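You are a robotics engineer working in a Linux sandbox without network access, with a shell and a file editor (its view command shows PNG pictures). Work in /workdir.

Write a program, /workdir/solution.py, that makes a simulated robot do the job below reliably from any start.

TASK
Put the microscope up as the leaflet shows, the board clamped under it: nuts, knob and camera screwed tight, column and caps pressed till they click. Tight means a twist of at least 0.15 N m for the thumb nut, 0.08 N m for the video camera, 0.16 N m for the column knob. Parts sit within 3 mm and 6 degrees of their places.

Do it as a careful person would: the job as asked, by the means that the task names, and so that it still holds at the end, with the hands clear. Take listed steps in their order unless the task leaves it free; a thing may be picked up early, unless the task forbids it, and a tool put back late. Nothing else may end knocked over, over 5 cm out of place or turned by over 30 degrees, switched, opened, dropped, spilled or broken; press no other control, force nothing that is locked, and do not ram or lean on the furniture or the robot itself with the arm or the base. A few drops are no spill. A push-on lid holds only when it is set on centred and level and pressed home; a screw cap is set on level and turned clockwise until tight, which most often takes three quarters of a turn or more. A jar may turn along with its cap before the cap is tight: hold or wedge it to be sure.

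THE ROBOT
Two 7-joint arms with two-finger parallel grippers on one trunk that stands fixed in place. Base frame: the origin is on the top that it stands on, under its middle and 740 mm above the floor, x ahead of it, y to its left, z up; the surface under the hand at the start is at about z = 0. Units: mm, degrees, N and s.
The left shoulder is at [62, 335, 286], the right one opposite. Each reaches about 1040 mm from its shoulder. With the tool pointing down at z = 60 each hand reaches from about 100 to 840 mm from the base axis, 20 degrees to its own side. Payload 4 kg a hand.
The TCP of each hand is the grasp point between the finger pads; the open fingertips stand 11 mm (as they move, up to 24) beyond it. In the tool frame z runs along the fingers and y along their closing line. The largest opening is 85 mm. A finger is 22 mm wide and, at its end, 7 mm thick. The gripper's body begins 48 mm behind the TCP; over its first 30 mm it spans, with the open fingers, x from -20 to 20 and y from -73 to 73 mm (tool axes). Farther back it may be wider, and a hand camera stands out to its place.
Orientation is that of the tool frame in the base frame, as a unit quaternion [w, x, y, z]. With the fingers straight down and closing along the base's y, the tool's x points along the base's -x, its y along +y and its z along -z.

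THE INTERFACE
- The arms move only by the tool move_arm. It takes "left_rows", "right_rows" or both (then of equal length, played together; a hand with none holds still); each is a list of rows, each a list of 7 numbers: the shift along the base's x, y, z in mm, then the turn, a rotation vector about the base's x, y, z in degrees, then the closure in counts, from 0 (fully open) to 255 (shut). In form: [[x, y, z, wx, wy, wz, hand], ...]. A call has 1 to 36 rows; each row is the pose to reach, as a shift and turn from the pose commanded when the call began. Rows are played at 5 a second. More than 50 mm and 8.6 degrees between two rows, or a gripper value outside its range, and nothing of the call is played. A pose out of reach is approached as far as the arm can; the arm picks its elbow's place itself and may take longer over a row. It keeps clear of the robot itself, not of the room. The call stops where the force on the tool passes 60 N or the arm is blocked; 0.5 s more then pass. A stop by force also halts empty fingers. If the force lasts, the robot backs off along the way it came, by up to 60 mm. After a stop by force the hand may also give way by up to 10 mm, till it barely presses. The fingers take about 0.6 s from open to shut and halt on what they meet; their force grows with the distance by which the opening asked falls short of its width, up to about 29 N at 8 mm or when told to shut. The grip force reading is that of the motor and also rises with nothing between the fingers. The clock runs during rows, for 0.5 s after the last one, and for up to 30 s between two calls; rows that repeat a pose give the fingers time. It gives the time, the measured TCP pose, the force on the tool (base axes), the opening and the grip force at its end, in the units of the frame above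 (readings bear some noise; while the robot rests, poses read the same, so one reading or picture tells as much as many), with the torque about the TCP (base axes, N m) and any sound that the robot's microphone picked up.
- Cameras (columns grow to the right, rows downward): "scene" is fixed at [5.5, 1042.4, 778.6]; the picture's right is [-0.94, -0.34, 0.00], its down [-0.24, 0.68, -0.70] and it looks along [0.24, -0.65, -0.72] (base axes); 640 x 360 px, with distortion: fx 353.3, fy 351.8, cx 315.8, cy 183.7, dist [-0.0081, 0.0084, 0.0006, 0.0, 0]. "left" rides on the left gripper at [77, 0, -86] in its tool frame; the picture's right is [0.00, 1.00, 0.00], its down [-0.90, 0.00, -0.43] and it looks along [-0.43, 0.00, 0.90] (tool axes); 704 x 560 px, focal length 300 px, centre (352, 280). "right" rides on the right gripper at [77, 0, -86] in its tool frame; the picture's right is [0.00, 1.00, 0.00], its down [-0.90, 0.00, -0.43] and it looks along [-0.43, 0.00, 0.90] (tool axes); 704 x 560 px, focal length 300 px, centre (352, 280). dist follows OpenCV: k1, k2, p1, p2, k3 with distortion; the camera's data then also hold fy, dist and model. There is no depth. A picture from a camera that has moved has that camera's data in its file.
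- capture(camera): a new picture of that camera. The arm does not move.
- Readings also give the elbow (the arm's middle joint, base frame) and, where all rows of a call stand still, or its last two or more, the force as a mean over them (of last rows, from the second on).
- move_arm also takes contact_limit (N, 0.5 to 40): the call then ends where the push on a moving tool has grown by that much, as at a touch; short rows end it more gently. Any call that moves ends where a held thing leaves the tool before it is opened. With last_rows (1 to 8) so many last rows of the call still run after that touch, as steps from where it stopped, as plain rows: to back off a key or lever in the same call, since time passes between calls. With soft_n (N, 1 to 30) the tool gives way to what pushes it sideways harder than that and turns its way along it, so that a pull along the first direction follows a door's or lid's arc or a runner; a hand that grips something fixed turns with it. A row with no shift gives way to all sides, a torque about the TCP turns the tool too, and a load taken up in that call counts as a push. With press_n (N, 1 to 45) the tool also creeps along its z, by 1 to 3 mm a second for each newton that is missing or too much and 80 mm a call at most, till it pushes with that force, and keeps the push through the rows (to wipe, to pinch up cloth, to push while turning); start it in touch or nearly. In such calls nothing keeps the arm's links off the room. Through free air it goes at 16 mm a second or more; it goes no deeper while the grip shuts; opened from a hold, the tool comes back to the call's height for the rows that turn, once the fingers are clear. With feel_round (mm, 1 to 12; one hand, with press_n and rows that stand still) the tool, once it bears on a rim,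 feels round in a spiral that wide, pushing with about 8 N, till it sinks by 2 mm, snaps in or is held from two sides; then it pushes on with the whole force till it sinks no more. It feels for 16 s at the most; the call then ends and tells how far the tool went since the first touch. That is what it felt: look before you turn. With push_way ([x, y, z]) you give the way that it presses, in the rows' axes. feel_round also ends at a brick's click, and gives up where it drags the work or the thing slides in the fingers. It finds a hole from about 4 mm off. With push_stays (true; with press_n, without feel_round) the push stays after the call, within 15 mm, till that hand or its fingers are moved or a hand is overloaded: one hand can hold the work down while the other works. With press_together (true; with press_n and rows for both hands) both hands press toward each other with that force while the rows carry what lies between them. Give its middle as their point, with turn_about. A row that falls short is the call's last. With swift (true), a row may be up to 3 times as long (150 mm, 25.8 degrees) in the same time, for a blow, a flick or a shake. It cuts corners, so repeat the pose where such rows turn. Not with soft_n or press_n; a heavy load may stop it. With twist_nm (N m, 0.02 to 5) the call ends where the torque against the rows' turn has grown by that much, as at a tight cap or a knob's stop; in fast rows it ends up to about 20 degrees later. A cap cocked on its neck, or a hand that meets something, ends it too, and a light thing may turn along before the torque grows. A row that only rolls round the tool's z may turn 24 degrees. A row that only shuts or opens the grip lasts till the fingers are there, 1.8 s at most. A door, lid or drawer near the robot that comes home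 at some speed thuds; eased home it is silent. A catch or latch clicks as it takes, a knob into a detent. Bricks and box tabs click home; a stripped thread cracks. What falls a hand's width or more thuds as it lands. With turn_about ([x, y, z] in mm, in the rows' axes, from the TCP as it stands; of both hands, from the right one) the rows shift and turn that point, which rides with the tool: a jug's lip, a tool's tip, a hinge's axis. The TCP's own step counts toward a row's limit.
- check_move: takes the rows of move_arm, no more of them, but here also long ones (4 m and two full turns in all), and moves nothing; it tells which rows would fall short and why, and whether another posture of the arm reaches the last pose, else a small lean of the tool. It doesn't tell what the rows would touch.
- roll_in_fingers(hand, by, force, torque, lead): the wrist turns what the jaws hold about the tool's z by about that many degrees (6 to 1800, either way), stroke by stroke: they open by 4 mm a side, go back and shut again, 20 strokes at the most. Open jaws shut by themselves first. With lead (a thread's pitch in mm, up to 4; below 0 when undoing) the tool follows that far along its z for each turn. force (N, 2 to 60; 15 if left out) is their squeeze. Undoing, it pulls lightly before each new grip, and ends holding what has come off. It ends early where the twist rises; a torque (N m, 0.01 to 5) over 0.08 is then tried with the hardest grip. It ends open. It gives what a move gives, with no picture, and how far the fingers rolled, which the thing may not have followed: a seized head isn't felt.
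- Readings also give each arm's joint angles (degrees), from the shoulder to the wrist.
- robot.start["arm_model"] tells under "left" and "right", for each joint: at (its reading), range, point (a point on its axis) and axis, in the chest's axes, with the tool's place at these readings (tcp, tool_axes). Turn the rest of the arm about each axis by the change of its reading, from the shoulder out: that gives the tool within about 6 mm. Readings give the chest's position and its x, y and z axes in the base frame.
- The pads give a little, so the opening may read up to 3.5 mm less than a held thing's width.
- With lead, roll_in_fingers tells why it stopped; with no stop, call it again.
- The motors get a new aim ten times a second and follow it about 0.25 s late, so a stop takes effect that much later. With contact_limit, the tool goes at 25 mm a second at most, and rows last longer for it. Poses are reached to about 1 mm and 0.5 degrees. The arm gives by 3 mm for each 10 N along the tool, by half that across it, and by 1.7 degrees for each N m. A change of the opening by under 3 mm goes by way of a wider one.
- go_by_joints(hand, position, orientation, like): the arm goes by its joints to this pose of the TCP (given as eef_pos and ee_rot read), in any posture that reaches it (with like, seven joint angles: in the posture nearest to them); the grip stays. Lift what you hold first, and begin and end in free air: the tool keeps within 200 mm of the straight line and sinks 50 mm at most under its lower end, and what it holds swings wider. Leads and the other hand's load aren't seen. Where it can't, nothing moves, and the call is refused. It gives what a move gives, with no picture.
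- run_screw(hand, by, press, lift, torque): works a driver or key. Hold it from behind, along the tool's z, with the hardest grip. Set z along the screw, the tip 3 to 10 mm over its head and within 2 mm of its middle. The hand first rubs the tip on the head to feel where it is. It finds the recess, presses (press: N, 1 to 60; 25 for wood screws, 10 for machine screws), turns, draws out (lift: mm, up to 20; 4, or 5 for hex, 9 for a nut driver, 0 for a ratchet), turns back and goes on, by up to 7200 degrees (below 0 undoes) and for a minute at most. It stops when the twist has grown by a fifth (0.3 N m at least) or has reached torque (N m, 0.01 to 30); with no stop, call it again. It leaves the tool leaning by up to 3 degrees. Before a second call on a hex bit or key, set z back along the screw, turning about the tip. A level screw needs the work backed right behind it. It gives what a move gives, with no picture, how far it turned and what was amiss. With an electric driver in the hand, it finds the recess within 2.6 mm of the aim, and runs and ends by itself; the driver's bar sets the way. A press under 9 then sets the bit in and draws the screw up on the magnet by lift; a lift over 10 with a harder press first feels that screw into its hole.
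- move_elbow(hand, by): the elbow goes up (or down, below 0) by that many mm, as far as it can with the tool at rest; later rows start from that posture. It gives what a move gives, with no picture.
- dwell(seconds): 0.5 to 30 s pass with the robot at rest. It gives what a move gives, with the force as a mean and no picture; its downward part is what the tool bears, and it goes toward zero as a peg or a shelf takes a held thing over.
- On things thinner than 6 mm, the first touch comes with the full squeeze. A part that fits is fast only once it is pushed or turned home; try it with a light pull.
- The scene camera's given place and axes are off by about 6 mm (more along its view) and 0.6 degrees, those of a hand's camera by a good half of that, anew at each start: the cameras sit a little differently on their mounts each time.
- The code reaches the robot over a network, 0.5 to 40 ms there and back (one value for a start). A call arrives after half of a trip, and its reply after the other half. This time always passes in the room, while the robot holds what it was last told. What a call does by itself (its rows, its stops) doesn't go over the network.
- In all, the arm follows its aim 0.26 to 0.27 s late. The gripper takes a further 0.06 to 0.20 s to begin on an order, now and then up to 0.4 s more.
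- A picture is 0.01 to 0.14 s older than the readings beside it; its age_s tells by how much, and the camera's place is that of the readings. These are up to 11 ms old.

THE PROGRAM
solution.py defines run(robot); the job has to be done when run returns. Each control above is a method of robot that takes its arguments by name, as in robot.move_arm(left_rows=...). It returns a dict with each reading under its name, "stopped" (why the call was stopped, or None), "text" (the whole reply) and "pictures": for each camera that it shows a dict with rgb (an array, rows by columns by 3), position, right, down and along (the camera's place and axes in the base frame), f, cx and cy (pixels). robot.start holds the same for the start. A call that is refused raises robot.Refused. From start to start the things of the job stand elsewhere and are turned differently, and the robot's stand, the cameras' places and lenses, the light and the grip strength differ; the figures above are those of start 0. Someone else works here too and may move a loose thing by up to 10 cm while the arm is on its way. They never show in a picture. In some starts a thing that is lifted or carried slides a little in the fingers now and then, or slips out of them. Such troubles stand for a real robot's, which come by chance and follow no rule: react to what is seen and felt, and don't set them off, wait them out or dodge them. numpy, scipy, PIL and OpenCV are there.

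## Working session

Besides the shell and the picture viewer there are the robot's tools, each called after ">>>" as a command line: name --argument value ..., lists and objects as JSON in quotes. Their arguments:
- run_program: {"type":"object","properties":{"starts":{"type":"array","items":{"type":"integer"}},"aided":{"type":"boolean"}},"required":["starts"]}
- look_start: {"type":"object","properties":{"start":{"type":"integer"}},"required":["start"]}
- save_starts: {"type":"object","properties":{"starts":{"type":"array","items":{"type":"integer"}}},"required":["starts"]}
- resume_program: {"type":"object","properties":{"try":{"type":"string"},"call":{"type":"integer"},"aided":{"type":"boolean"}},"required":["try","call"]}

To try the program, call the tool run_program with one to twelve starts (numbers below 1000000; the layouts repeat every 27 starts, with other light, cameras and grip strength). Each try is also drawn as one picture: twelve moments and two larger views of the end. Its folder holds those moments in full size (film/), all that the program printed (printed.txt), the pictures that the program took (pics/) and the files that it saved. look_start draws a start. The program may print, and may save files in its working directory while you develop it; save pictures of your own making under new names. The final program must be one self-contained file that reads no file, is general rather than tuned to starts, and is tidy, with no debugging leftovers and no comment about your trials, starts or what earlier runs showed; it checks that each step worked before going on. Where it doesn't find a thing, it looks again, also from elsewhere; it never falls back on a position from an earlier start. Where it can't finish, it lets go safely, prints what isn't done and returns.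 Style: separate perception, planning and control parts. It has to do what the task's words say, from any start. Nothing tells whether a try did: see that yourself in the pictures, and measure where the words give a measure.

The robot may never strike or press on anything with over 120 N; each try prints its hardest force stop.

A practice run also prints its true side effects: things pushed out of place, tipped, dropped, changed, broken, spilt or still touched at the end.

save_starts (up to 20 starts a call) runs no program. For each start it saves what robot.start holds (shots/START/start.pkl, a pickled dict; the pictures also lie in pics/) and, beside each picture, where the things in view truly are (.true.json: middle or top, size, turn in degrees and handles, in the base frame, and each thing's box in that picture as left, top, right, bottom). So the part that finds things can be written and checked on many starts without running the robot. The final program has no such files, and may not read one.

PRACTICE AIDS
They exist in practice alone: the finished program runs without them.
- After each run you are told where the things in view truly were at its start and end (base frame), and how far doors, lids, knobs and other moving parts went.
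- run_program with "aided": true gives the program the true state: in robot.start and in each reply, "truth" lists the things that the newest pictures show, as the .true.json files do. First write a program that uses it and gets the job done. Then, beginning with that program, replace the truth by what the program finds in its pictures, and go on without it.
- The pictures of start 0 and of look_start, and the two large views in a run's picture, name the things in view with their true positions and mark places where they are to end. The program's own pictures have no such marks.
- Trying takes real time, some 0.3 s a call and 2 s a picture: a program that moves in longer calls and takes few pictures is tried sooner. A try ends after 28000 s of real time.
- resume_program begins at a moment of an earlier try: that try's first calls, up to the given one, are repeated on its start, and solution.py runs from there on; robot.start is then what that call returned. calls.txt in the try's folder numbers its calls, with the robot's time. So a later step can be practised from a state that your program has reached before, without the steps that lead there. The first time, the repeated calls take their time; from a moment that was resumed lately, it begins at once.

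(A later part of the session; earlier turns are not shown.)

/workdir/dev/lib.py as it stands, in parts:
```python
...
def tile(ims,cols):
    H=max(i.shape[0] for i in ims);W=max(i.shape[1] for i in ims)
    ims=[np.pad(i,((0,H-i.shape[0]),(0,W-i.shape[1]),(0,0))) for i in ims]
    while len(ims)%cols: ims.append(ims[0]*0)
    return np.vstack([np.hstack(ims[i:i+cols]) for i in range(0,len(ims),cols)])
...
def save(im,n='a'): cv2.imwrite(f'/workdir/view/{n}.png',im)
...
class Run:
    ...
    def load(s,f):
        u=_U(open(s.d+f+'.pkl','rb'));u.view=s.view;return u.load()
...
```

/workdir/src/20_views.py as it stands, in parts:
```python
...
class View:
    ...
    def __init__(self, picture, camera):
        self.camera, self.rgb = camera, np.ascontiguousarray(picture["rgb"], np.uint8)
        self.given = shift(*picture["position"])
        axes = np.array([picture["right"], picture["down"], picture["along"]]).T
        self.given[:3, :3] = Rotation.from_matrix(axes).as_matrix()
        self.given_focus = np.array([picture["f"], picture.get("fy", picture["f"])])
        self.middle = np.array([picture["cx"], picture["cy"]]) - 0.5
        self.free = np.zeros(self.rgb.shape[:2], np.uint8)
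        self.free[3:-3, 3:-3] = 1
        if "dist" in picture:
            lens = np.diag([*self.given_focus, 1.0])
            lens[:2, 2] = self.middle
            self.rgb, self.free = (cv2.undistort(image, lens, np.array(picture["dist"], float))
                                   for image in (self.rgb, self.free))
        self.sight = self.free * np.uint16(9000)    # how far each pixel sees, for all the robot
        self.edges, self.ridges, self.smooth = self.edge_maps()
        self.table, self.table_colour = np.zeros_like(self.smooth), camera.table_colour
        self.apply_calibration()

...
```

```bash
cd /workdir; cat dev/lib.py; cat dev/trace.py | head -150
```

```text
import glob,pickle,time,sys,os,json
for _f in sorted(glob.glob('/workdir/src/[0-9]*.py')): exec(compile(open(_f).read(),_f,'exec'))
np.set_printoptions(precision=2,suppress=True,linewidth=170)
def tile(ims,cols):
    H=max(i.shape[0] for i in ims);W=max(i.shape[1] for i in ims)
    ims=[np.pad(i,((0,H-i.shape[0]),(0,W-i.shape[1]),(0,0))) for i in ims]
    while len(ims)%cols: ims.append(ims[0]*0)
    return np.vstack([np.hstack(ims[i:i+cols]) for i in range(0,len(ims),cols)])
class FakeArm:
    def __init__(s,h,t): s.hand=h;s.joints,s.pose,s.opening=t
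def recfile(s): return sorted(glob.glob(f'/workdir/runs/*_start{s}/rec.pkl'))[-1]
def load_rec(s,tags=('start','survey','end')):
    cams={n:Camera() for n in('scene',*HANDS)};views=[]
    for n,p,tag,st in pickle.load(open(recfile(s),'rb')):
        if tag not in tags: continue
        p=dict(p,rgb=cv2.imdecode(p['rgb'],1));arms={h:FakeArm(h,t) for h,t in st.items()}
        v=view_without_robot(p,cams[n],arms.values(),arms.get(n));v.name=n;v.tag=tag
        if cams[n].table_colour is None: cams[n].table_colour=table_colour_in([v])
        v.find_table();views.append(v)
    return views,cams
def masked(v,f=.4):
    im=v.rgb[:,:,::-1].copy();im[v.table,1]=200;im[v.free==0]//=2
    return cv2.resize(im,None,fx=f,fy=f,interpolation=cv2.INTER_AREA)
def save(im,n='a'): cv2.imwrite(f'/workdir/view/{n}.png',im)
KN={'microscope foot':FOOT,'small screen':FULL_RACK,**{k.name:k for k in LAID_OUT}}
def true_things(s):
    out={}
    for f in glob.glob(f'/workdir/shots/{s%27}/pics/*.true.json'):
        d=json.load(open(f))
        for t in (d['things'] if 'things' in d else d['truth']):
            if t['name'] in KN: out[t['name'],tuple(t['centre'])]=t
    return [truth_thing(t) for t in out.values()]
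def truth_thing(t):
    k=KN[t['name']];c=(SCREEN if k is FULL_RACK else k).corners;m=(c.min(0)+c.max(0))/2
    return Thing(k,shift(*t['centre'][:2],k.found_at)@spin(t['yaw'])@shift(-m[0],-m[1]))
def draw(v,things,im=None,col=(0,255,0)):
    im=v.rgb[:,:,::-1].copy() if im is None else im
    for t in things:
        for q in v.project(outline([t],v,(),2)[0]): im[int(q[1]+.5),int(q[0]+.5)]=col
    return im
def crop(v,t,size=200,things=None,label='',r=None):
    c=v.project(t.centre);r=r or max(20,1.5*t.kind.radius*300/max(50,carry(inverse(v.pose),t.centre)[2]));k=size/2/r
    M=np.array([[k,0,size/2-k*c[0]],[0,k,size/2-k*c[1]]]);im=cv2.warpAffine(v.rgb[:,:,::-1].copy(),M,(size,size),flags=cv2.INTER_CUBIC)
    im=(255*(im/255.)**.7).astype(np.uint8)
    for u in ([t] if things is None else things):
        for q in v.project(outline([u],v,(),(3+3*(size>=500))/k)[0])@M[:,:2].T+M[:,2]: cv2.circle(im,(int(q[0]+.5),int(q[1]+.5)),int(size>=500),(255,0,255),-1)
    cv2.putText(im,label,(2,12),0,.4,(0,255,255),1);return im
def load_found(s,views=True):
    T,E,tb,cl=pickle.load(open(f'/workdir/dev/found/{s}.pkl','rb'));table=Table.__new__(Table);vars(table).update(tb);V=None;table.clutter=cl
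    if views:
        V,c=load_rec(s);V=[v for v in V if v.name!='scene']
        for h in HANDS: c[h].error=E[h];c[h].calibrated=True
        for v in V: v.apply_calibration()
    return [Thing(KN[n],p) for n,p in T],V,table
def plan_view(T,tb,cl,k=.3):
    im=np.zeros((int(1300*k),int(2400*k),3),np.uint8);f=lambda P:(np.clip((1000-P[:,0])*k,0,im.shape[0]-1).astype(int),np.clip((1300-P[:,1])*k,0,im.shape[1]-1).astype(int))
    im[f(cl)]=np.c_[cl[:,2]*0+90,np.clip(cl[:,2]*3,0,255),np.clip(cl[:,2]*3-255,0,255)];im=cv2.dilate(im,np.ones((3,3)))
    for t in T: im[f(t.points)]=255
    c=np.array([[tb.low[0],tb.low[1]],[tb.low[0],tb.high[1]],[tb.high[0],tb.high[1]],[tb.high[0],tb.low[1]]])@tb.axes.T
    cv2.polylines(im,[np.array(f(c)[::-1]).T.astype(np.int32)],True,(0,0,255));return im
exec(open('/workdir/dev/trace.py').read().split('def _wrap')[0]);np.set_printoptions(precision=2)
class Run:
    def __init__(s,name): s.d=glob.glob(f'/workdir/runs/{name}')[0]+'/rec/';s.cache={}
    def load(s,f):
        u=_U(open(s.d+f+'.pkl','rb'));u.view=s.view;return u.load()
    def view(s,n,cam=None):
        name,p,st,c,truth=s.load(f'v{n}');arms={h:FakeArm(h,t) for h,t in st.items()}
        v=view_without_robot(dict(p,rgb=cv2.imdecode(p['rgb'],1)),cam[name] if cam else c,arms.values(),arms.get(name))
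        if v.camera.table_colour is None: v.camera.table_colour=table_colour_in([v])
        v.find_table();v.truth=truth;v.name=name;v.number=n;v.arm=arms.get(name);return v
    def states(s): return sorted(int(f.split('state')[-1][:-4]) for f in glob.glob(s.d+'state*'))
    def state(s,k): r=s.load('state%d'%s.states()[k]);vars(r[0]).setdefault('mishaps',[]);return r
def rect(v,T,x0,x1,y0,y1,s,g=5):
    xs,ys=np.meshgrid(np.arange(x0,x1,1/s),np.arange(y1,y0,-1/s));u=v.project(carry(T,np.c_[xs.ravel(),ys.ravel(),0*xs.ravel()])).reshape(*xs.shape,2).astype(np.float32)
    im=cv2.remap(v.rgb[:,:,::-1].copy(),u,None,cv2.INTER_CUBIC)
    for a in range(-(-x0//g)*g,x1,g):
        for b in range(-(-y0//g)*g,y1,g): cv2.circle(im,(int((a-x0)*s),int((y1-b)*s)),1 if a and b else 2,(0,255,0),-1)
        if a%(2*g)==0: cv2.putText(im,str(a),(int((a-x0)*s)-8,10),0,.35,(0,0,255))
    return im
def step_named(n): return [s for p in PHASES for s in p if s.name==n][0]
def numbers(R,n): return sorted(int(f.split('/'+n)[-1][:-4]) for f in glob.glob(R.d+n+'[0-9]*'))
def built(room,upto):
    A=Assembly([t for t in room.things if t.kind is FOOT][0])
    for st in [s for p in PHASES for s in p]:
        if st.name==upto: break
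        t=[t for t in room.besides(*A.things) if t.kind is st.kind][0];t.pose=A.berth_for(st).pose@shift(z=-st.thread.run if st.thread else 0);A.parts[st]=t
    return A
def parts_of_mark(t,v,sc):
    P=Pattern(t,v.eye,150,sc);c=v.colours_at(v.project(carry(t.pose,P.spots)));ok=has_colour(c,P.bounds);m,s=P.match(t.pose,v,False)
    return 'mark %.2f share %.2f colours %.2f n %d'%(m,s,ok.mean(),len(ok)),{k:(int((P.bounds[:,0,0]==k).sum()),round(float(ok[P.bounds[:,0,0]==k].mean()),2),np.median(c[P.bounds[:,0,0]==k],0).round(2).tolist()) for k in set(P.bounds[:,0,0].tolist())}
def case(r,f):
    a=Run(r).load(f)
    if f[0]=='a': return a[0],a[1],a[3]
    if f[0]=='s': a[0].pose=a[1];return a[0],a[2],a[3]
    return a[0],a[1],()


import pickle,sys,time,os,copyreg,traceback,io
np.set_printoptions(precision=1,suppress=True,linewidth=200)
_NAMED={**{k:v for k,v in list(globals().items()) if isinstance(v,Kind)},**{'S_'+s.name:s for p in PHASES for s in p},**{c.__name__:c for c in (Thing,Room,Table,Camera,Assembly,Berth,Grasp,Stance)}}
_IDS={id(v):k for k,v in _NAMED.items()}
class _P(pickle.Pickler):
    def persistent_id(s,o): return ('view',o.number) if isinstance(o,View) else _IDS.get(id(o))
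class _U(pickle.Unpickler):
    def persistent_load(s,k): return s.view(k[1]) if isinstance(k,tuple) else _NAMED[k]
def _dump(o,f):
    with open(f,'wb') as h: _P(h).dump(o)
def _delta(a,b): d=inverse(a)@b;return np.r_[d[:3,3],turn_vector(d)]
def _wrap(owner,name,fn):
    get=owner.get if isinstance(owner,dict) else lambda n:getattr(owner,n)
    old=get(name);new=lambda *a,**k:fn(old,*a,**k)
    owner.__setitem__(name,new) if isinstance(owner,dict) else setattr(owner,name,new)
class _Robot:
    def __init__(s,r): s.r=r;s.start=r.start;s.Refused=r.Refused;s.n=0;s.t=0;s.truth=None
    def __getattr__(s,name):
        def f(**k):
            try: o=getattr(s.r,name)(**k)
            except s.Refused as e: print('  REFUSED',name,np.array(k.get('like',0)),e);raise
            s.n+=1
            if o.get('truth') and name=='capture': s.truth=o['truth']
            if name!='capture':
                h=k.get('hand') or ('left' if 'left_rows' in k else 'right');s.t=o['time_s'];rows=k.get(h+'_rows')
                print('   #%d %.0f %s'%(s.n,s.t,h[0]),(str(len(rows))+'x'+str(np.array(rows[-1])).replace('  ',' ').replace('  ',' ')) if rows else 'J',' '.join('%s=%s'%(a[:5],b) for a,b in k.items() if np.isscalar(b) and a!='hand'),'->',np.array(o[h+'_eef_pos']),'F',np.array(o[h+'_force']),'Tz %.2f op %.1f g%.0f q3 %.0f'%(o[h+'_torque'][2],o[h+'_opening'],o[h+'_grip_force'],o[h+'_joint angles'][2]),('TOUCH' if 'as much as was asked' in (o.get('stopped') or '') else 'TWIST' if 'torque grew' in (o.get('stopped') or '') else (o.get('stopped') or '')[:150].split('hand): ')[-1][:60]),repr(o['heard']) if o.get('heard') else '')
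            return o
        return f
def _install(R):
    os.makedirs('rec',exist_ok=True);G=globals();count=[0]
    def view_of(old,body,name,p):
        v=old(body,name,p);count[0]+=1;v.number=count[0]
        q=dict(p,rgb=cv2.imencode('.png',np.asarray(p['rgb']))[1])
        _dump((name,q,{h:(a.joints,a.pose,a.opening) for h,a in body.arms.items()},body.cameras[name],R.truth),'rec/v%d.pkl'%v.number);return v
    _wrap(Body,'view_of',view_of)
    def saved(name,idx):
        def f(old,*a):
            _dump(a,'rec/%s%d.pkl'%(name,a[idx].number));t=a[0].foot if name=='measure' else a[0];p=a[1] if name=='sits' else t.pose;r=old(*a)
            print('  ',name,'v%d'%a[idx].number,t.kind.name,r,'marks',' '.join('%.2f'%m for m in marks),'delta',_delta(p,t.pose));marks.clear();return r
        return f
    marks=[];tried=[]
    _wrap(G,'mark_in',lambda old,*a:(marks.append(old(*a)),marks[-1])[1])
    _wrap(G,'find_again',saved('again',1));_wrap(G,'find_held',saved('held',1));_wrap(G,'find_placed',saved('sits',2));_wrap(Assembly,'measure',saved('measure',1))
    def exact(old,A,b,v,s):
        r=old(A,b,v,s)
        if b.host and b.host is not A.foot: print('   exact',b.host.kind.name,_delta(b.pose,r))
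        return r
    _wrap(Assembly,'exact',exact)
    def lower(old,arm,*a,**kw):
        k=arm.part.kind.name;r=old(arm,*a,**kw);print('   lowered',k,'to %.1f'%r,'side',(arm.pose-a[0])[:2,3]);return r
    _wrap(G,'lower_into',lower)
    def plan(old,room,hands,parts,goal,*a):
        t=time.process_time();tr=old(room,hands,parts,goal,*a)
        if tr: print('  PLAN',goal.step.name,'' if tr.goal is goal else 'VIA '+str(tr.goal.pose[:3,3]),tr.hand,'cost %.1f w %.0f'%(tr.cost,tr.grasp.width),'z',(tr.grasp.tool[:3,2]*100).round(),'tip',carry(tr.grasp.tool,(0,0,fingertip(tr.grasp.width))),'from',tr.part.centre,'%.0fs'%(time.process_time()-t))
        return tr
    _wrap(G,'plan_transfer',plan)
    def advance(old,job,step):
        print('== %s call %d t %.0f cpu %.0f'%(step.name,R.n,R.t,time.process_time()))
        _dump((job.room,job.assembly,job.done,job.last_seen,job.body.cameras,{h:a.closure for h,a in job.body.arms.items()}),'rec/state%d.pkl'%R.n)
        tried.append(step)
        if step.name==STOP_AT or R.t>TMAX or time.process_time()>900 or tried.count(step)>14: raise SystemExit
        return old(job,step)
    _wrap(Job,'advance',advance)
    def fallen(old,kind,views,*a):
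        if not views: return []
        _dump((kind,views)+a,'rec/fallen%d.pkl'%views[-1].number);t=time.process_time();r=old(kind,views,*a);print('   fallen v%d x%d'%(views[-1].number,len(views)),*['%.2f %s %s;'%(m,t.centre.round(),(10*t.pose[2,:3]).round()) for t,m in r[:2]],'%.0fs'%(time.process_time()-t));marks.clear();return r
    _wrap(G,'find_fallen',fallen)
    if DROP:
        rng=np.random.default_rng(int(abs(R.start['left_eef_pos'][0])*10));dropped=set()
        def drop(arm):
            if arm.part and arm.part.kind not in dropped and rng.random()<DROP:
                dropped.add(arm.part.kind);print('  DROP',arm.part.kind.name,arm.part.centre)
                R.move_arm(**{arm.hand+'_rows':[[0]*6+[int(max(0,3*(85-arm.opening-10)))]]});arm.play([arm.pose]);arm.play([arm.pose]*2)
        _wrap(Arm,'follow',lambda old,arm,route:all(old(arm,[j]) and not drop(arm) for j in route))
    def seek(old,s,kind,near,*a):
        r=old(s,kind,near,*a);print('  SEEK',kind.name,near,'v%d'%count[0],r and (r.centre,r.pose[2,:3]));return r
    _wrap(Scout,'seek',seek)
    if RESUME:
        def begin(old,job):
            room,job.assembly,job.done,job.last_seen,job.body.cameras,cl=_U(open(RESUME,'rb')).load();vars(job.room).update(vars(room))
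            for t in job.room.things:
                if t.kind.reversible and t.pose[2,2]<-.9: t.pose=t.pose@shift(z=24)@spin(180,0)
            for h in cl: job.body.arms[h].closure=cl[h]
        _wrap(Job,'begin',begin)
_run=run
def run(robot):
    out=sys.stdout;sys.stdout=open('log.txt','w',buffering=1);R=_Robot(robot);_install(R)
    try: _run(R)
    except SystemExit: pass
    except Exception: traceback.print_exc(file=sys.stdout)
    print('END t %.0f cpu %.0f mb %d'%(R.t,time.process_time(),__import__('resource').getrusage(0).ru_maxrss/1024));sys.stdout=out;print(*[l[:40].strip() for l in open('log.txt').readlines()[-2:]])
```

```bash
cd /workdir; cat runs/040_start1029/pics/115_right.json | head -c 700; echo; python - <<'E'
exec(open('dev/lib.py').read())
d='runs/040_start1029/pics/'
ims=[]
for n in [115,130,133,147,166,181,193,196,210,223,239,255]:
    j=json.load(open(d+f'{n}_right.json'));im=cv2.imread(d+f'{n}_right.png')
    P=np.array([40,112,12.])-np.array(j['position']);z=P@j['along'];u=352+300*(P@j['right'])/z;v=280+300*(P@j['down'])/z
    r=90;k=380/2/r;M=np.array([[k,0,190-k*u],[0,k,190-k*v]]);c=cv2.warpAffine(im,M,(380,380),flags=cv2.INTER_CUBIC)
    cv2.putText(c,str(n),(2,14),0,.5,(0,255,255),1);ims.append(c);print(n,np.array(j['position']),np.array(j['along']),np.array(j['right']))
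save(tile(ims,4))
E
```

```text
{"position": [-35.8, 132.2, 191.0], "right": [0.3499, 0.9368, 0.0008], "down": [0.8445, -0.3158, 0.4326], "along": [0.4055, -0.1507, -0.9016], "f": 300.2, "cx": 352.0, "cy": 280.0, "age_s": 0.033}
115 [-35.8 132.2 191. ] [ 0.41 -0.15 -0.9 ] [0.35 0.94 0.  ]
130 [110.   78.4 191.1] [-0.41  0.15 -0.9 ] [-0.34 -0.94  0.  ]
133 [136.9  91.9 181.8] [-0.5   0.19 -0.84] [-0.35 -0.94  0.  ]
147 [ 23.5 134.6 208. ] [ 0.17 -0.06 -0.98] [ 0.33  0.94 -0.  ]
166 [114.8 100.4 191.6] [-0.41  0.15 -0.9 ] [-0.34 -0.94 -0.  ]
181 [193.2  74.1 120. ] [-0.82  0.29 -0.49] [-0.33 -0.94 -0.  ]
193 [  3.5 141.3 200.2] [ 0.3  -0.11 -0.95] [ 0.33  0.94 -0.  ]
196 [-30.6 151.1 191.1] [ 0.41 -0.14 -0.9 ] [0.33 0.95 0.  ]
210 [112.4 101.3 191.3] [-0.41  0.15 -0.9 ] [-0.33 -0.94 -0.  ]
223 [ 42.6 128.1 211.5] [ 0.01 -0.01 -1.  ] [ 0.33  0.94 -0.  ]
239 [191.6  76.5 121.5] [-0.82  0.28 -0.5 ] [-0.32 -0.95  0.  ]
255 [-16.8 151.  191.3] [ 0.4  -0.16 -0.9 ] [ 0.37  0.93 -0.  ]
```

View /workdir/view/a.png

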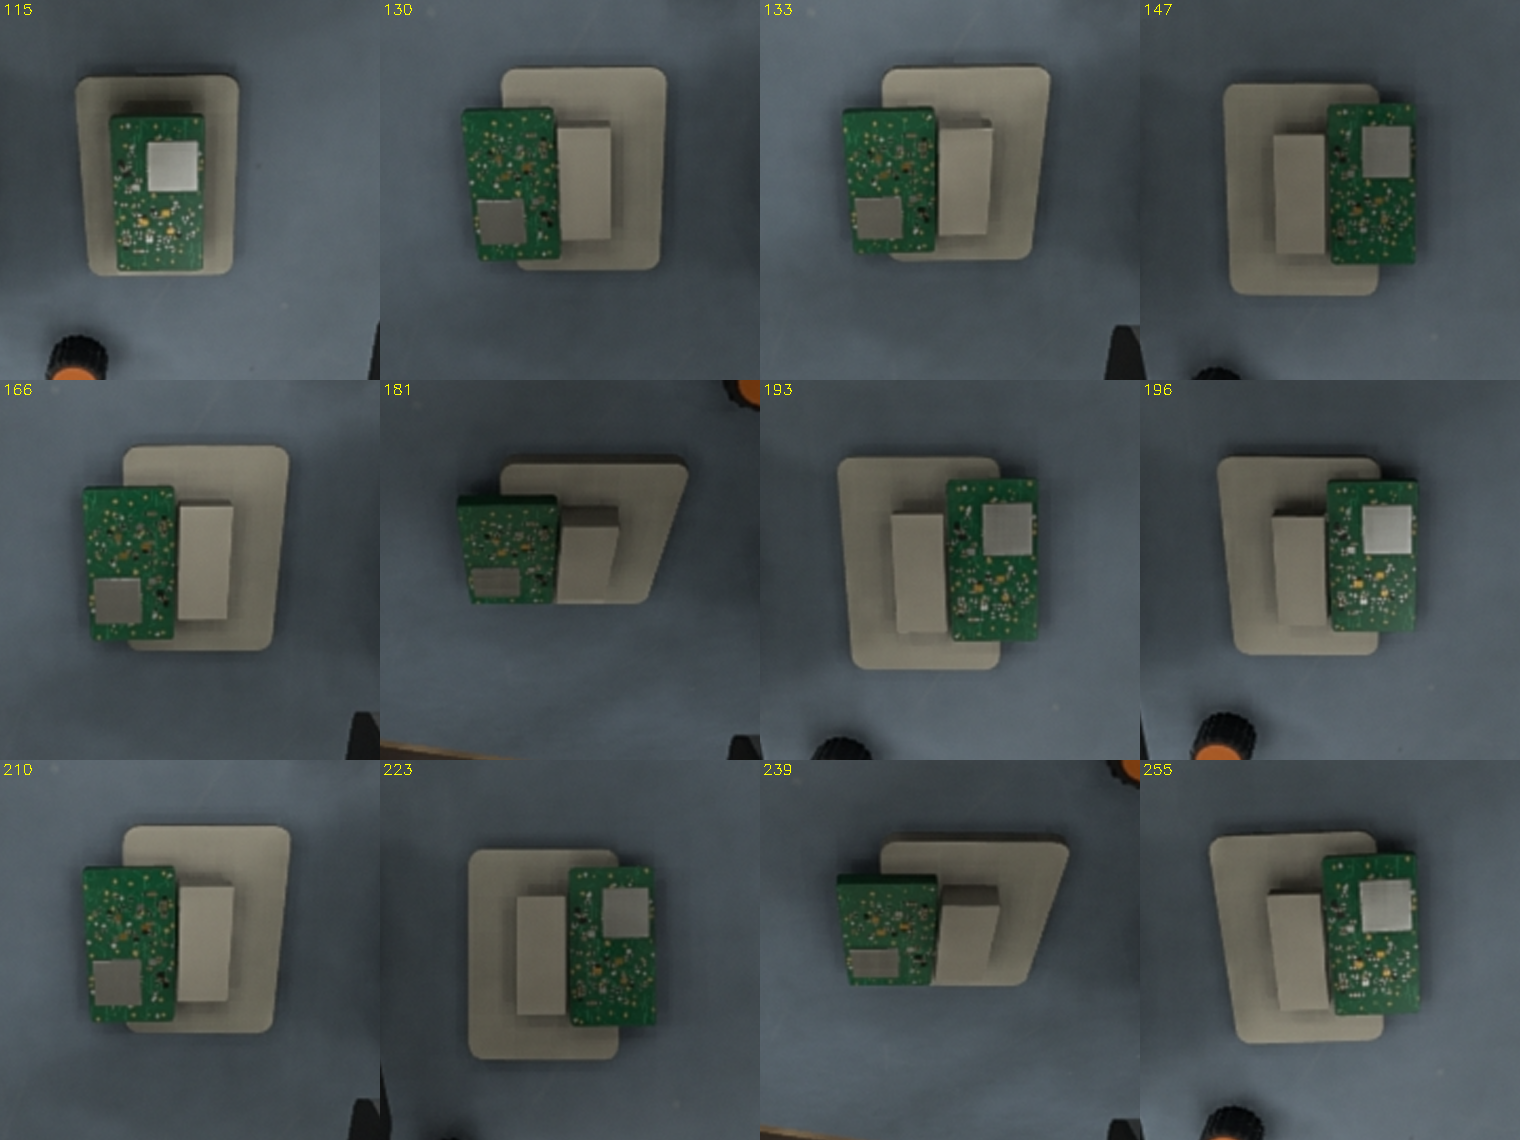

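```bash
cd /workdir; cat src/35_grasps.py
```

```text
STAND_OFF = 70.0            # from where the hand looks at a part before it takes it
HOVER = 42.0                # how far over its goal a part is held while the hand looks at both
LEAST_ROOM = 1.2
STEEPEST = 68.0
LONGEST_STROKE = 140
FAIR, DEAR = 6.5, 20.0      # costs of one transfer
REGRASP = 2.5               # the cost of setting a part down and taking it up again
SHOULDER_RADIUS = 67.0      # how far an arm's base stands out from its axis as it swings
TILTS = (np.arange(0, 360, 90)[:, None] + (0, 7, 15, 25, 35, 45, 55, 65, 75, 83)).ravel()


@dataclass(eq=False)
class Berth:
    """A place out of which a part is lifted straight up, or into which it is lowered."""
    kind: Kind
    place: np.ndarray       # in the host's frame, if there is a host
    host: Thing = None
    travel: float = 3.0     # the height over the place at which part and berth first meet
    step: Step = None       # the step that is done once the part is here

    @property
    def pose(self):
        return self.host.pose @ self.place if self.host else self.place

    @property
    def thread(self):
        return self.step.thread if self.step else None

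    @property
    def floor(self):
        """The height that the fingertips stay above."""
        if self.host:
            return self.pose[2, 3] + self.kind.finger_floor
        return max(carry(self.pose, self.kind.corners)[:, 2].min() + 0.4, 1.2)

    @property
    def lie(self):
        """The row that gives the height of the part's own points over that floor."""
        return tuple((self.pose[2] - (0, 0, 0, self.floor)).round(3))


@dataclass(eq=False)
class Grasp:
    tool: np.ndarray        # in the part's frame
    width: float
    cost: float = 0.0


def load_of(kind, grasp):
    """A held part as balls in the tool frame."""
    points = carry(inverse(grasp.tool), kind.skin[0])
    return np.insert(points[thinned(points, 12.0)], 3, 8.0, axis=1)


@dataclass
class Stance:
    """How an arm stands while the part that it holds is in a berth."""
    likeness: np.ndarray    # the part's turn against the berth
    joints: np.ndarray
    opening: float          # of the fingers as they come or leave
    cost: float
    stroke: float = 0.0     # how far the hand can turn the part clockwise from here


@dataclass
class Transfer:
    part: Thing
    hand: str
    grasp: Grasp
    take: Stance
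    source: Berth
    goal: Berth
    cost: float


def tool_places(grip, tool, ups):
    """Places for a tool that is turned in one way, with its pads on a grip and above the floors.

    Each of the ups gives a point's height over one floor."""
    tip, poses = fingertip(grip.width), []
    axes = ups[:, :3] @ (grip.frame @ tool)[:3, :3]
    reach = grip.breadth / 2 - 9
    sideways = np.r_[0, -4, 4, between([-reach], [reach], 14)[:, 0] if reach > 8 else []]
    top = max(grip.high - 12, (grip.low + grip.high) / 2)
    heights = np.r_[np.arange(top, max(grip.low, top - 60), -18), top + 4, top + 8, top + 11]
    for margin, x, z in itertools.product((0.0, 4.4), sideways, heights):
        pose = grip.frame @ shift(x, 0, z) @ tool @ shift(z=10 - tip)
        for up, slope, along in zip(ups, np.abs(axes), axes * (1, 0, 1)):
            lowest = up @ pose @ (0, 0, tip, 1) - slope[:2] @ (PAD_WIDTH / 2, grip.width / 2 + 10)
            pose, margin = pose @ shift(*along * max(0.0, margin - lowest) / (along @ along)), 0.0
        if all(length(pose[:3, 3] - other[:3, 3]) > 1.5 for other in poses):
            poses.append(pose)
    return poses


def looseness(kind, grip, tool, ups):
    """A cost for pads that cover little of a grip or are far from the centre of gravity."""
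    tip = fingertip(grip.width)
    face = lattice(np.linspace(-0.5, 0.5, 41) * grip.breadth, [0],
                   np.linspace(grip.low, grip.high, 31))
    on_pad = carry(inverse(tool) @ grip.frame, face)
    on_pad = on_pad[(np.abs(on_pad[:, 0]) < PAD_WIDTH / 2 - 1)
                    & (on_pad[:, 2] < tip - 0.5) & (on_pad[:, 2] > tip - PAD_LENGTH)]
    if len(on_pad) < 3 or tip - on_pad[:, 2].min() < 2.5:
        return np.inf
    middle, bite = on_pad.mean(0), tip - on_pad[:, 2].min()
    lever = length(np.cross(carry(tool, middle) - kind.centre, ups[:, :3])).max()
    return 8 / bite + 3 / length(on_pad.std(0)) + (middle[0] / 6) ** 2 + (lever / 40) ** 2


@lru_cache(maxsize=32)
def grasps_for(kind, *lies):
    """The ways to hold a part that suit each of its lies, the best first."""
    ups, grasps = np.array(lies), []
    for grip, tool in itertools.product(kind.grips, spin(TILTS, 1) @ DOWN):
        axes = ups[:, :3] @ (grip.frame @ tool)[:3, :3]
        tilts = angle_between(axes, -Z)
        if tilts.max() < STEEPEST and np.abs(axes[:, 1]).max() < 0.75:
            cost = grip.cost + np.sum((tilts / 45) ** 2 + tilts / 60)
            for pose in tool_places(grip, tool, ups):
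                loose = looseness(kind, grip, pose, ups)
                grasps += [Grasp(pose @ flip, grip.width, cost + loose) for flip in spin((0, 180))]
    return sorted(grasps, key=lambda grasp: grasp.cost)


@lru_cache(maxsize=4096)
def clears_its_part(kind, grasp):
    balls = hand_balls(round(grasp.width + 6))
    middles = carry(grasp.tool @ np.array([shift(z=-back) for back in (0, 10, 25)]), balls[:, :3])
    return (kind.skin_tree.query(middles, distance_upper_bound=62)[0] - balls[:, 3]).min() > 0.8


def awkwardness(joints):
    """A cost for postures near the joints' limits, with a straight wrist or across the trunk."""
    near_limits = np.sum(np.maximum(0, 1 - slack(joints) / 18) ** 2, -1)
    straight_wrist = np.maximum(0, 1 - np.abs(joints[..., 5]) / 30) ** 2
    across_trunk = np.maximum(0, joints[..., 0] - 82) / 5
    twisted = np.abs(joints[..., [4, 6]]).sum(-1) / 400
    cost = 2 * near_limits + 4 * straight_wrist + across_trunk + twisted
    return np.where((slack(joints).min(-1) > 1) & (np.abs(joints[..., 5]) > 10), cost, np.inf)


def tightness(room):
    """A cost for having little room."""
    return np.where(room > LEAST_ROOM, 4 * np.maximum(0.0, 1 - room / 14) ** 2, np.inf)


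def within_reach(hand, berth):
    return length((berth.pose[:3, 3] - SHOULDER[hand])[:2]) < 960


def lean_from(one, other, kind):
    """How far a part has to be tipped to get from one lie into another."""
    return angle_between((one @ kind.likenesses)[:, 2, :3], other[2, :3]).min()


def way_out(part, room):
    """How far a part has to rise to be clear of what it is threaded on or stuck in."""
    heights = part.heights_under(room.points([part]), 2.0) - part.points[:, 2].min()
    heights = np.r_[3.0, np.sort(heights[heights > 3]), np.inf]
    return heights[np.argmax(np.diff(heights) > 8)]


class Approach:
    """Finds how one hand can come at one berth."""

    def __init__(self, obstacles, berth, leeway=0.0):
        self.obstacles, self.hand, self.leeway = obstacles, obstacles.hand, leeway
        self.berth, self.floor, self.stances = berth, berth.floor, {}

    def room_at(self, tools, joints, opening):
        room = self.obstacles.room_for_arm(joints, opening, NO_LOAD, tools, self.floor)
        return room + self.leeway

    def misgivings(self, tools):
        """A cost for each tool pose that is like one with which something went wrong."""
        return np.array([sum(REGRASP for other in self.obstacles.mishaps
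                             if max(gap(tool, other)) < 25)
                         for tool in tools])

    def stroke_from(self, tool, joints, opening):
        """How far the hand can swing clockwise round the berth's axis."""
        angles, pose = np.arange(0, LONGEST_STROKE + 1, 10), self.berth.pose
        tools = pose @ spin(-angles) @ inverse(pose) @ tool
        track = posture(self.hand, tools, is_flipped(joints))
        fine = ((awkwardness(track) < 3.5)
                & (np.abs(np.diff(track, axis=0, prepend=track[:1])).max(1) < 25)
                & (self.room_at(tools, track, opening) > LEAST_ROOM))
        return angles[max(0, np.cumprod(fine).sum() - 1)]

    def hovering(self, grasp, flipped):
        """The posture in which the part hangs clear over the berth."""
        tool = self.berth.pose @ self.stance(grasp, flipped).likeness @ grasp.tool
        return posture(self.hand, shift(z=self.berth.travel + HOVER) @ tool, flipped)

    def leads_to(self, other, grasp, flipped):
        """Whether the part can be carried from this berth to another."""
        start, end = self.hovering(grasp, flipped), other.hovering(grasp, flipped)
        load = load_of(self.berth.kind, grasp)
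        return Router(self.obstacles, start, end, grasp.width, load).route() is not None

    def stance(self, grasp, flipped):
        if (grasp, flipped) not in self.stances:
            self.stances[grasp, flipped] = self.best_stance(grasp, flipped)
        return self.stances[grasp, flipped]

    def best_stance(self, grasp, flipped):
        berth, best, least = self.berth, None, np.inf
        likenesses = berth.kind.likenesses if is_upright(berth.pose) else np.eye(4)[None]
        tools = berth.pose @ likenesses @ grasp.tool
        if np.isinf(awkwardness(posture(self.hand, tools, flipped))).all():
            return None
        costs = tightness(self.obstacles.room_for_hand(tools, grasp.width, floor=self.floor)
                          + self.leeway)
        if np.isinf(costs).all():
            return None
        misgivings = self.misgivings(tools)
        outward = [tools @ shift(z=-back) for back in (0, 8, 20, 40, STAND_OFF)]
        upward = [shift(z=rise) @ tools for rise in np.linspace(0, berth.travel + HOVER, 5)]
        tools = np.stack(outward + upward, 1)
        joints = posture(self.hand, tools, flipped)
        awkward = awkwardness(joints).max(-1) + misgivings
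        for k in np.argsort(costs + awkward):
            if costs[k] + awkward[k] >= least:
                break
            way, track = tools[k], joints[k]
            shut = self.room_at(way[5:], track[5:], grasp.width).min()
            for spare, cost in ((8.0, 0.0), (5.0, 0.3), (3.0, 1.0)) if shut > LEAST_ROOM else ():
                opening = grasp.width + 2 * spare
                room = min(shut, self.room_at(way[:5], track[:5], opening).min())
                cost += awkward[k] + tightness(room)
                if cost < least:
                    stroke = (self.stroke_from(way[0], track[0], opening) if berth.thread
                              else LONGEST_STROKE)
                    cost += 2 * (LONGEST_STROKE / max(stroke, 1) - 1)
                    if stroke >= 40 and cost < least:
                        best = Stance(likenesses[k], track[0], opening, cost, stroke)
                        least = 0.8 * cost - 0.1
                if room == shut:
                    break
        return best


class Planner:
    """Plans the transfers of one part. The hands come with a cost for using each."""

    def __init__(self, room, hands, part):
        self.room, self.hands, self.part = room, hands, part
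        self.source = Berth(part.kind, part.pose, travel=way_out(part, room))
        obstacles = cache(lambda hand: Obstacles(room, hand, without=[part]))
        self.approach = cache(lambda hand, berth: Approach(obstacles(hand), berth))

    def transfer(self, source, goal, budget):
        """The best way from one berth to another in a single grasp, if any is cheap enough."""
        kind, best = self.part.kind, None
        hands = [hand for hand in self.hands
                 if within_reach(hand, source) and within_reach(hand, goal)]
        grasps = grasps_for(kind, source.lie, goal.lie)
        for grasp, hand, flipped in itertools.product(grasps, hands, (False, True)):
            cost = self.hands[hand] + grasp.cost + 1.2 * flipped
            ends = self.approach(hand, source), self.approach(hand, goal)
            for end in sorted(ends, key=lambda approach: -len(approach.stances)):
                stance = (cost < budget and clears_its_part(kind, grasp)
                          and end.stance(grasp, flipped))
                cost += stance.cost if stance else np.inf
            if cost < budget and (not goal.host or ends[0].leads_to(ends[1], grasp, flipped)):
                best = Transfer(self.part, hand, grasp, ends[0].stance(grasp, flipped),
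                                source, goal, cost)
                budget = 0.9 * cost - 0.1
        return best

    def first_of(self, count, source, goal, budget):
        """The first of so many transfers from one berth to another, with the cost of them all."""
        if count == 1:
            return self.transfer(source, goal, min(budget, DEAR))
        best = None
        for stopover in self.stopovers if self.transfer(goal, goal, DEAR) else ():
            first = self.transfer(source, stopover, min(budget - 2 * REGRASP, DEAR))
            onward = first and self.first_of(count - 1, stopover, goal,
                                             budget - first.cost - REGRASP)
            if onward:
                best = replace(first, cost=first.cost + REGRASP + onward.cost)
                budget = 0.9 * best.cost
                if best.cost < FAIR * count:
                    break
        return best

    def free_spots(self, count):
        """Places on the table with much room round them, where both hands reach if that can be."""
        spots = lattice(np.arange(120, 620, 20.0), np.arange(-700, 900, 20.0), [0.0])
        space = cKDTree(self.room.points([self.part])[:, :2]).query(spots[:, :2])[0]
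        space = np.minimum(space, self.room.table.depth_of(spots)) - self.part.kind.radius
        merit = np.minimum(space, 60.0)
        for shoulder in SHOULDER.values():
            merit -= 0.2 * np.maximum(0, np.abs(length(spots[:, :2] - shoulder[:2]) - 480) - 190)
        chosen = []
        for spot in spots[space > 8][np.argsort(-merit[space > 8])]:
            if len(chosen) < count and all(length(spot - other) > 120 for other in chosen):
                chosen.append(spot)
        return chosen

    @cached_property
    def stopovers(self):
        """Berths in which the part can be left, to be taken up anew."""
        room, kind, lie, berths = self.room, self.part.kind, self.part.pose, []
        feet = [thing for thing in room.things if thing.kind is FOOT and kind is LAMP]
        for foot, step, yaw in itertools.product(feet, steps_with(kind), (0, 180, 90, 270)):
            berth = Berth(kind, step.place @ spin(yaw), foot, step.travel)
            others = cKDTree(room.points([self.part, foot]))
            if others.query(Thing(kind, berth.pose).points)[0].min() > 6:
                berths.append(berth)
        usual = kind.usual_rests[0]
        rests = sorted(kind.rests, key=lambda rest: lean_from(rest, lie, kind) if kind.found_lying
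                       else lean_from(rest, usual, kind) + lean_from(rest, lie, kind) / 2)
        for rest, spot in itertools.product(rests[:1 if kind.found_lying or lie[2, 2] > 0.9 else 2],
                                            self.free_spots(3)):
            rest = min(rest @ kind.likenesses,
                       key=lambda alike: angle_between(alike[2, :3], lie[2, :3]))
            rest = shift(*-carry(rest, kind.centre)[:2]) @ rest
            yaws = np.arange(0, 360 / (kind.symmetry if is_upright(rest) else 1), 60)
            berths += [Berth(kind, shift(*spot) @ yaw @ rest) for yaw in spin(yaws)]
        return berths

    def over_free_spots(self, grasp):
        """Tool poses from which a part that is held anyhow can be let down nearly flat."""
        kind = self.part.kind
        lie = min((alike for rest in kind.rests for alike in rest @ kind.likenesses),
                  key=lambda rest: (rest @ grasp.tool)[2, 2])
        fingers = (lie @ grasp.tool)[:3, 2]
        lie = turn(unit(np.cross(fingers, -Z)) * max(0.0, angle_between(fingers, -Z) - 30)) @ lie
        tool = shift(*(kind.radius + HOVER) * Z - carry(lie, kind.centre)) @ lie @ grasp.tool
        return [shift(*spot) @ yaw @ tool
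                for spot in self.free_spots(3) for yaw in spin(np.arange(0, 360, 60))]


def plan_transfer(room, hands, parts, goal):
    """Which of the parts to take and where to bring it: to the goal, or else to a stopover."""
    planners, best = [Planner(room, hands, part) for part in parts], None
    for count in (1, 2, 3):
        for planner in planners:
            if count == 1 or not best or best.cost > FAIR * count:
                best = planner.first_of(count, planner.source, goal,
                                        best.cost if best else np.inf) or best
        if best and best.cost < FAIR * (count + 1):
            break
    return best


def way_aside(room, assembly):
    """A short, free way for the foot if the screen would else come too near an arm's base."""
    screen = Thing(SCREEN, assembly.foot.pose @ place_on_foot(steps_with(SCREEN)[0]))
    outline_from_above = cKDTree(screen.points[:, :2])
    ways = lattice(np.arange(-36, 37, 4.0), np.arange(-36, 37, 4.0), [0.0])
    to_axes = np.min([outline_from_above.query((axis - ways)[:, :2])[0]
                      for axis in SHOULDER.values()], 0)
    if to_axes[length(ways).argmin()] > SHOULDER_RADIUS + 3:
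        return None
    ways = ways[(to_axes > SHOULDER_RADIUS + 13) & (length(ways) < 38)]
    others = cKDTree(room.points(assembly.things))
    gaps = np.array([others.query(assembly.foot.points + way)[0].min() for way in ways])
    merits = np.where(gaps > 10, np.minimum(gaps, 30) - length(ways) / 3, -np.inf)
    return ways[merits.argmax()] if np.isfinite(merits).any() else None
```

```bash
cd /workdir; python - <<'E'
exec(open('dev/lib.py').read())
d='runs/040_start1032/pics/'
fs=sorted(glob.glob(d+'*.json'),key=lambda f:int(os.path.basename(f).split('_')[0]))
caps=[l.split() for l in open('runs/040_start1032/calls.txt') if 'capture' in l]
print(len(fs),len(caps))
for f,c in zip(fs[3:],caps):
    j=json.load(open(f))
    if 1150<int(c[0])<1900: print(os.path.basename(f)[:-5],c[0],c[1],np.array(j['position']).round(),end=' | ')
E
```

```text
504 501
1230_left 1162 2194.8 [314.  52. 218.] | 1244_left 1175 2221.6 [  85. -190.  206.] | 1246_left 1177 2224.2 [  84. -190.  247.] | 1311_left 1242 2290.1 [  83. -188.  206.] | 1313_left 1244 2292.8 [  84. -188.  246.] | 1383_left 1313 2359.6 [  83. -189.  206.] | 1385_left 1315 2362.3 [  83. -189.  246.] | 1445_left 1375 2423.7 [  83. -188.  205.] | 1447_left 1377 2426.3 [  84. -188.  246.] | 1513_left 1442 2491.2 [  83. -188.  205.] | 1515_left 1444 2493.9 [  84. -188.  246.] | 1576_left 1505 2555.1 [  83. -188.  206.] | 1578_left 1507 2557.8 [  84. -188.  246.] | 1643_left 1571 2630.3 [298.  57. 207.] | 1645_left 1573 2633.0 [299.  58. 247.] | 1704_left 1632 2692.3 [297.  58. 207.] | 1706_left 1634 2695.0 [297.  58. 248.] | 1770_left 1697 2757.2 [297.  58. 207.] | 1772_left 1699 2759.8 [297.  58. 246.] | 1849_left 1776 2845.9 [383. 127. 174.] | 1851_left 1778 2848.6 [384. 127. 214.] | 1871_left 1797 2904.3 [406. 269.  92.]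 | 1885_left 1811 2938.3 [129. -76. 254.] | 1932_left 1858 2989.8 [103. -87. 257.] | 1940_right 1866 3012.4 [ 200. -257.  390.] | 1942_right 1868 3017.5 [281. -75. 390.] | 1944_right 1870 3021.8 [ 98.   5. 390.] | 1946_right 1872 3026.9 [  18. -177.  391.] | 1950_right 1875 3071.3 [ -18. -290.  409.] | 1952_right 1877 3076.5 [-127. -310.  410.] | 1954_right 1879 3081.7 [-107. -419.  410.] | 1956_right 1881 3087.0 [   3. -400.  410.] | 1961_right 1886 3104.3 [-101. -385.  341.] | 1963_right 1888 3109.6 [-189. -451.  341.] | 1965_right 1890 3115.0 [-122. -540.  342.] | 1967_right 1892 3120.2 [ -33. -473.  341.] | 1972_right 1897 3136.8 [  17. -271.  426.] | 1974_right 1899 3142.0 [ -93. -256.  425.] | 
```

```bash
cd /workdir; python - <<'E'
exec(open('dev/lib.py').read())
d='runs/040_start1032/pics/'
ims=[]
for n in [1230,1244,1246,1311,1383,1445,1643,1849,1871,1885,1932]:
    j=json.load(open(d+f'{n}_left.json'));im=cv2.imread(d+f'{n}_left.png')
    c=cv2.resize(im[120:520,152:552],(390,390));c=(255*(c/255.)**.75).astype(np.uint8)
    cv2.putText(c,str(n),(2,14),0,.5,(0,255,255),1);ims.append(c)
save(tile(ims,4))
E
```

```text
(no output)
```

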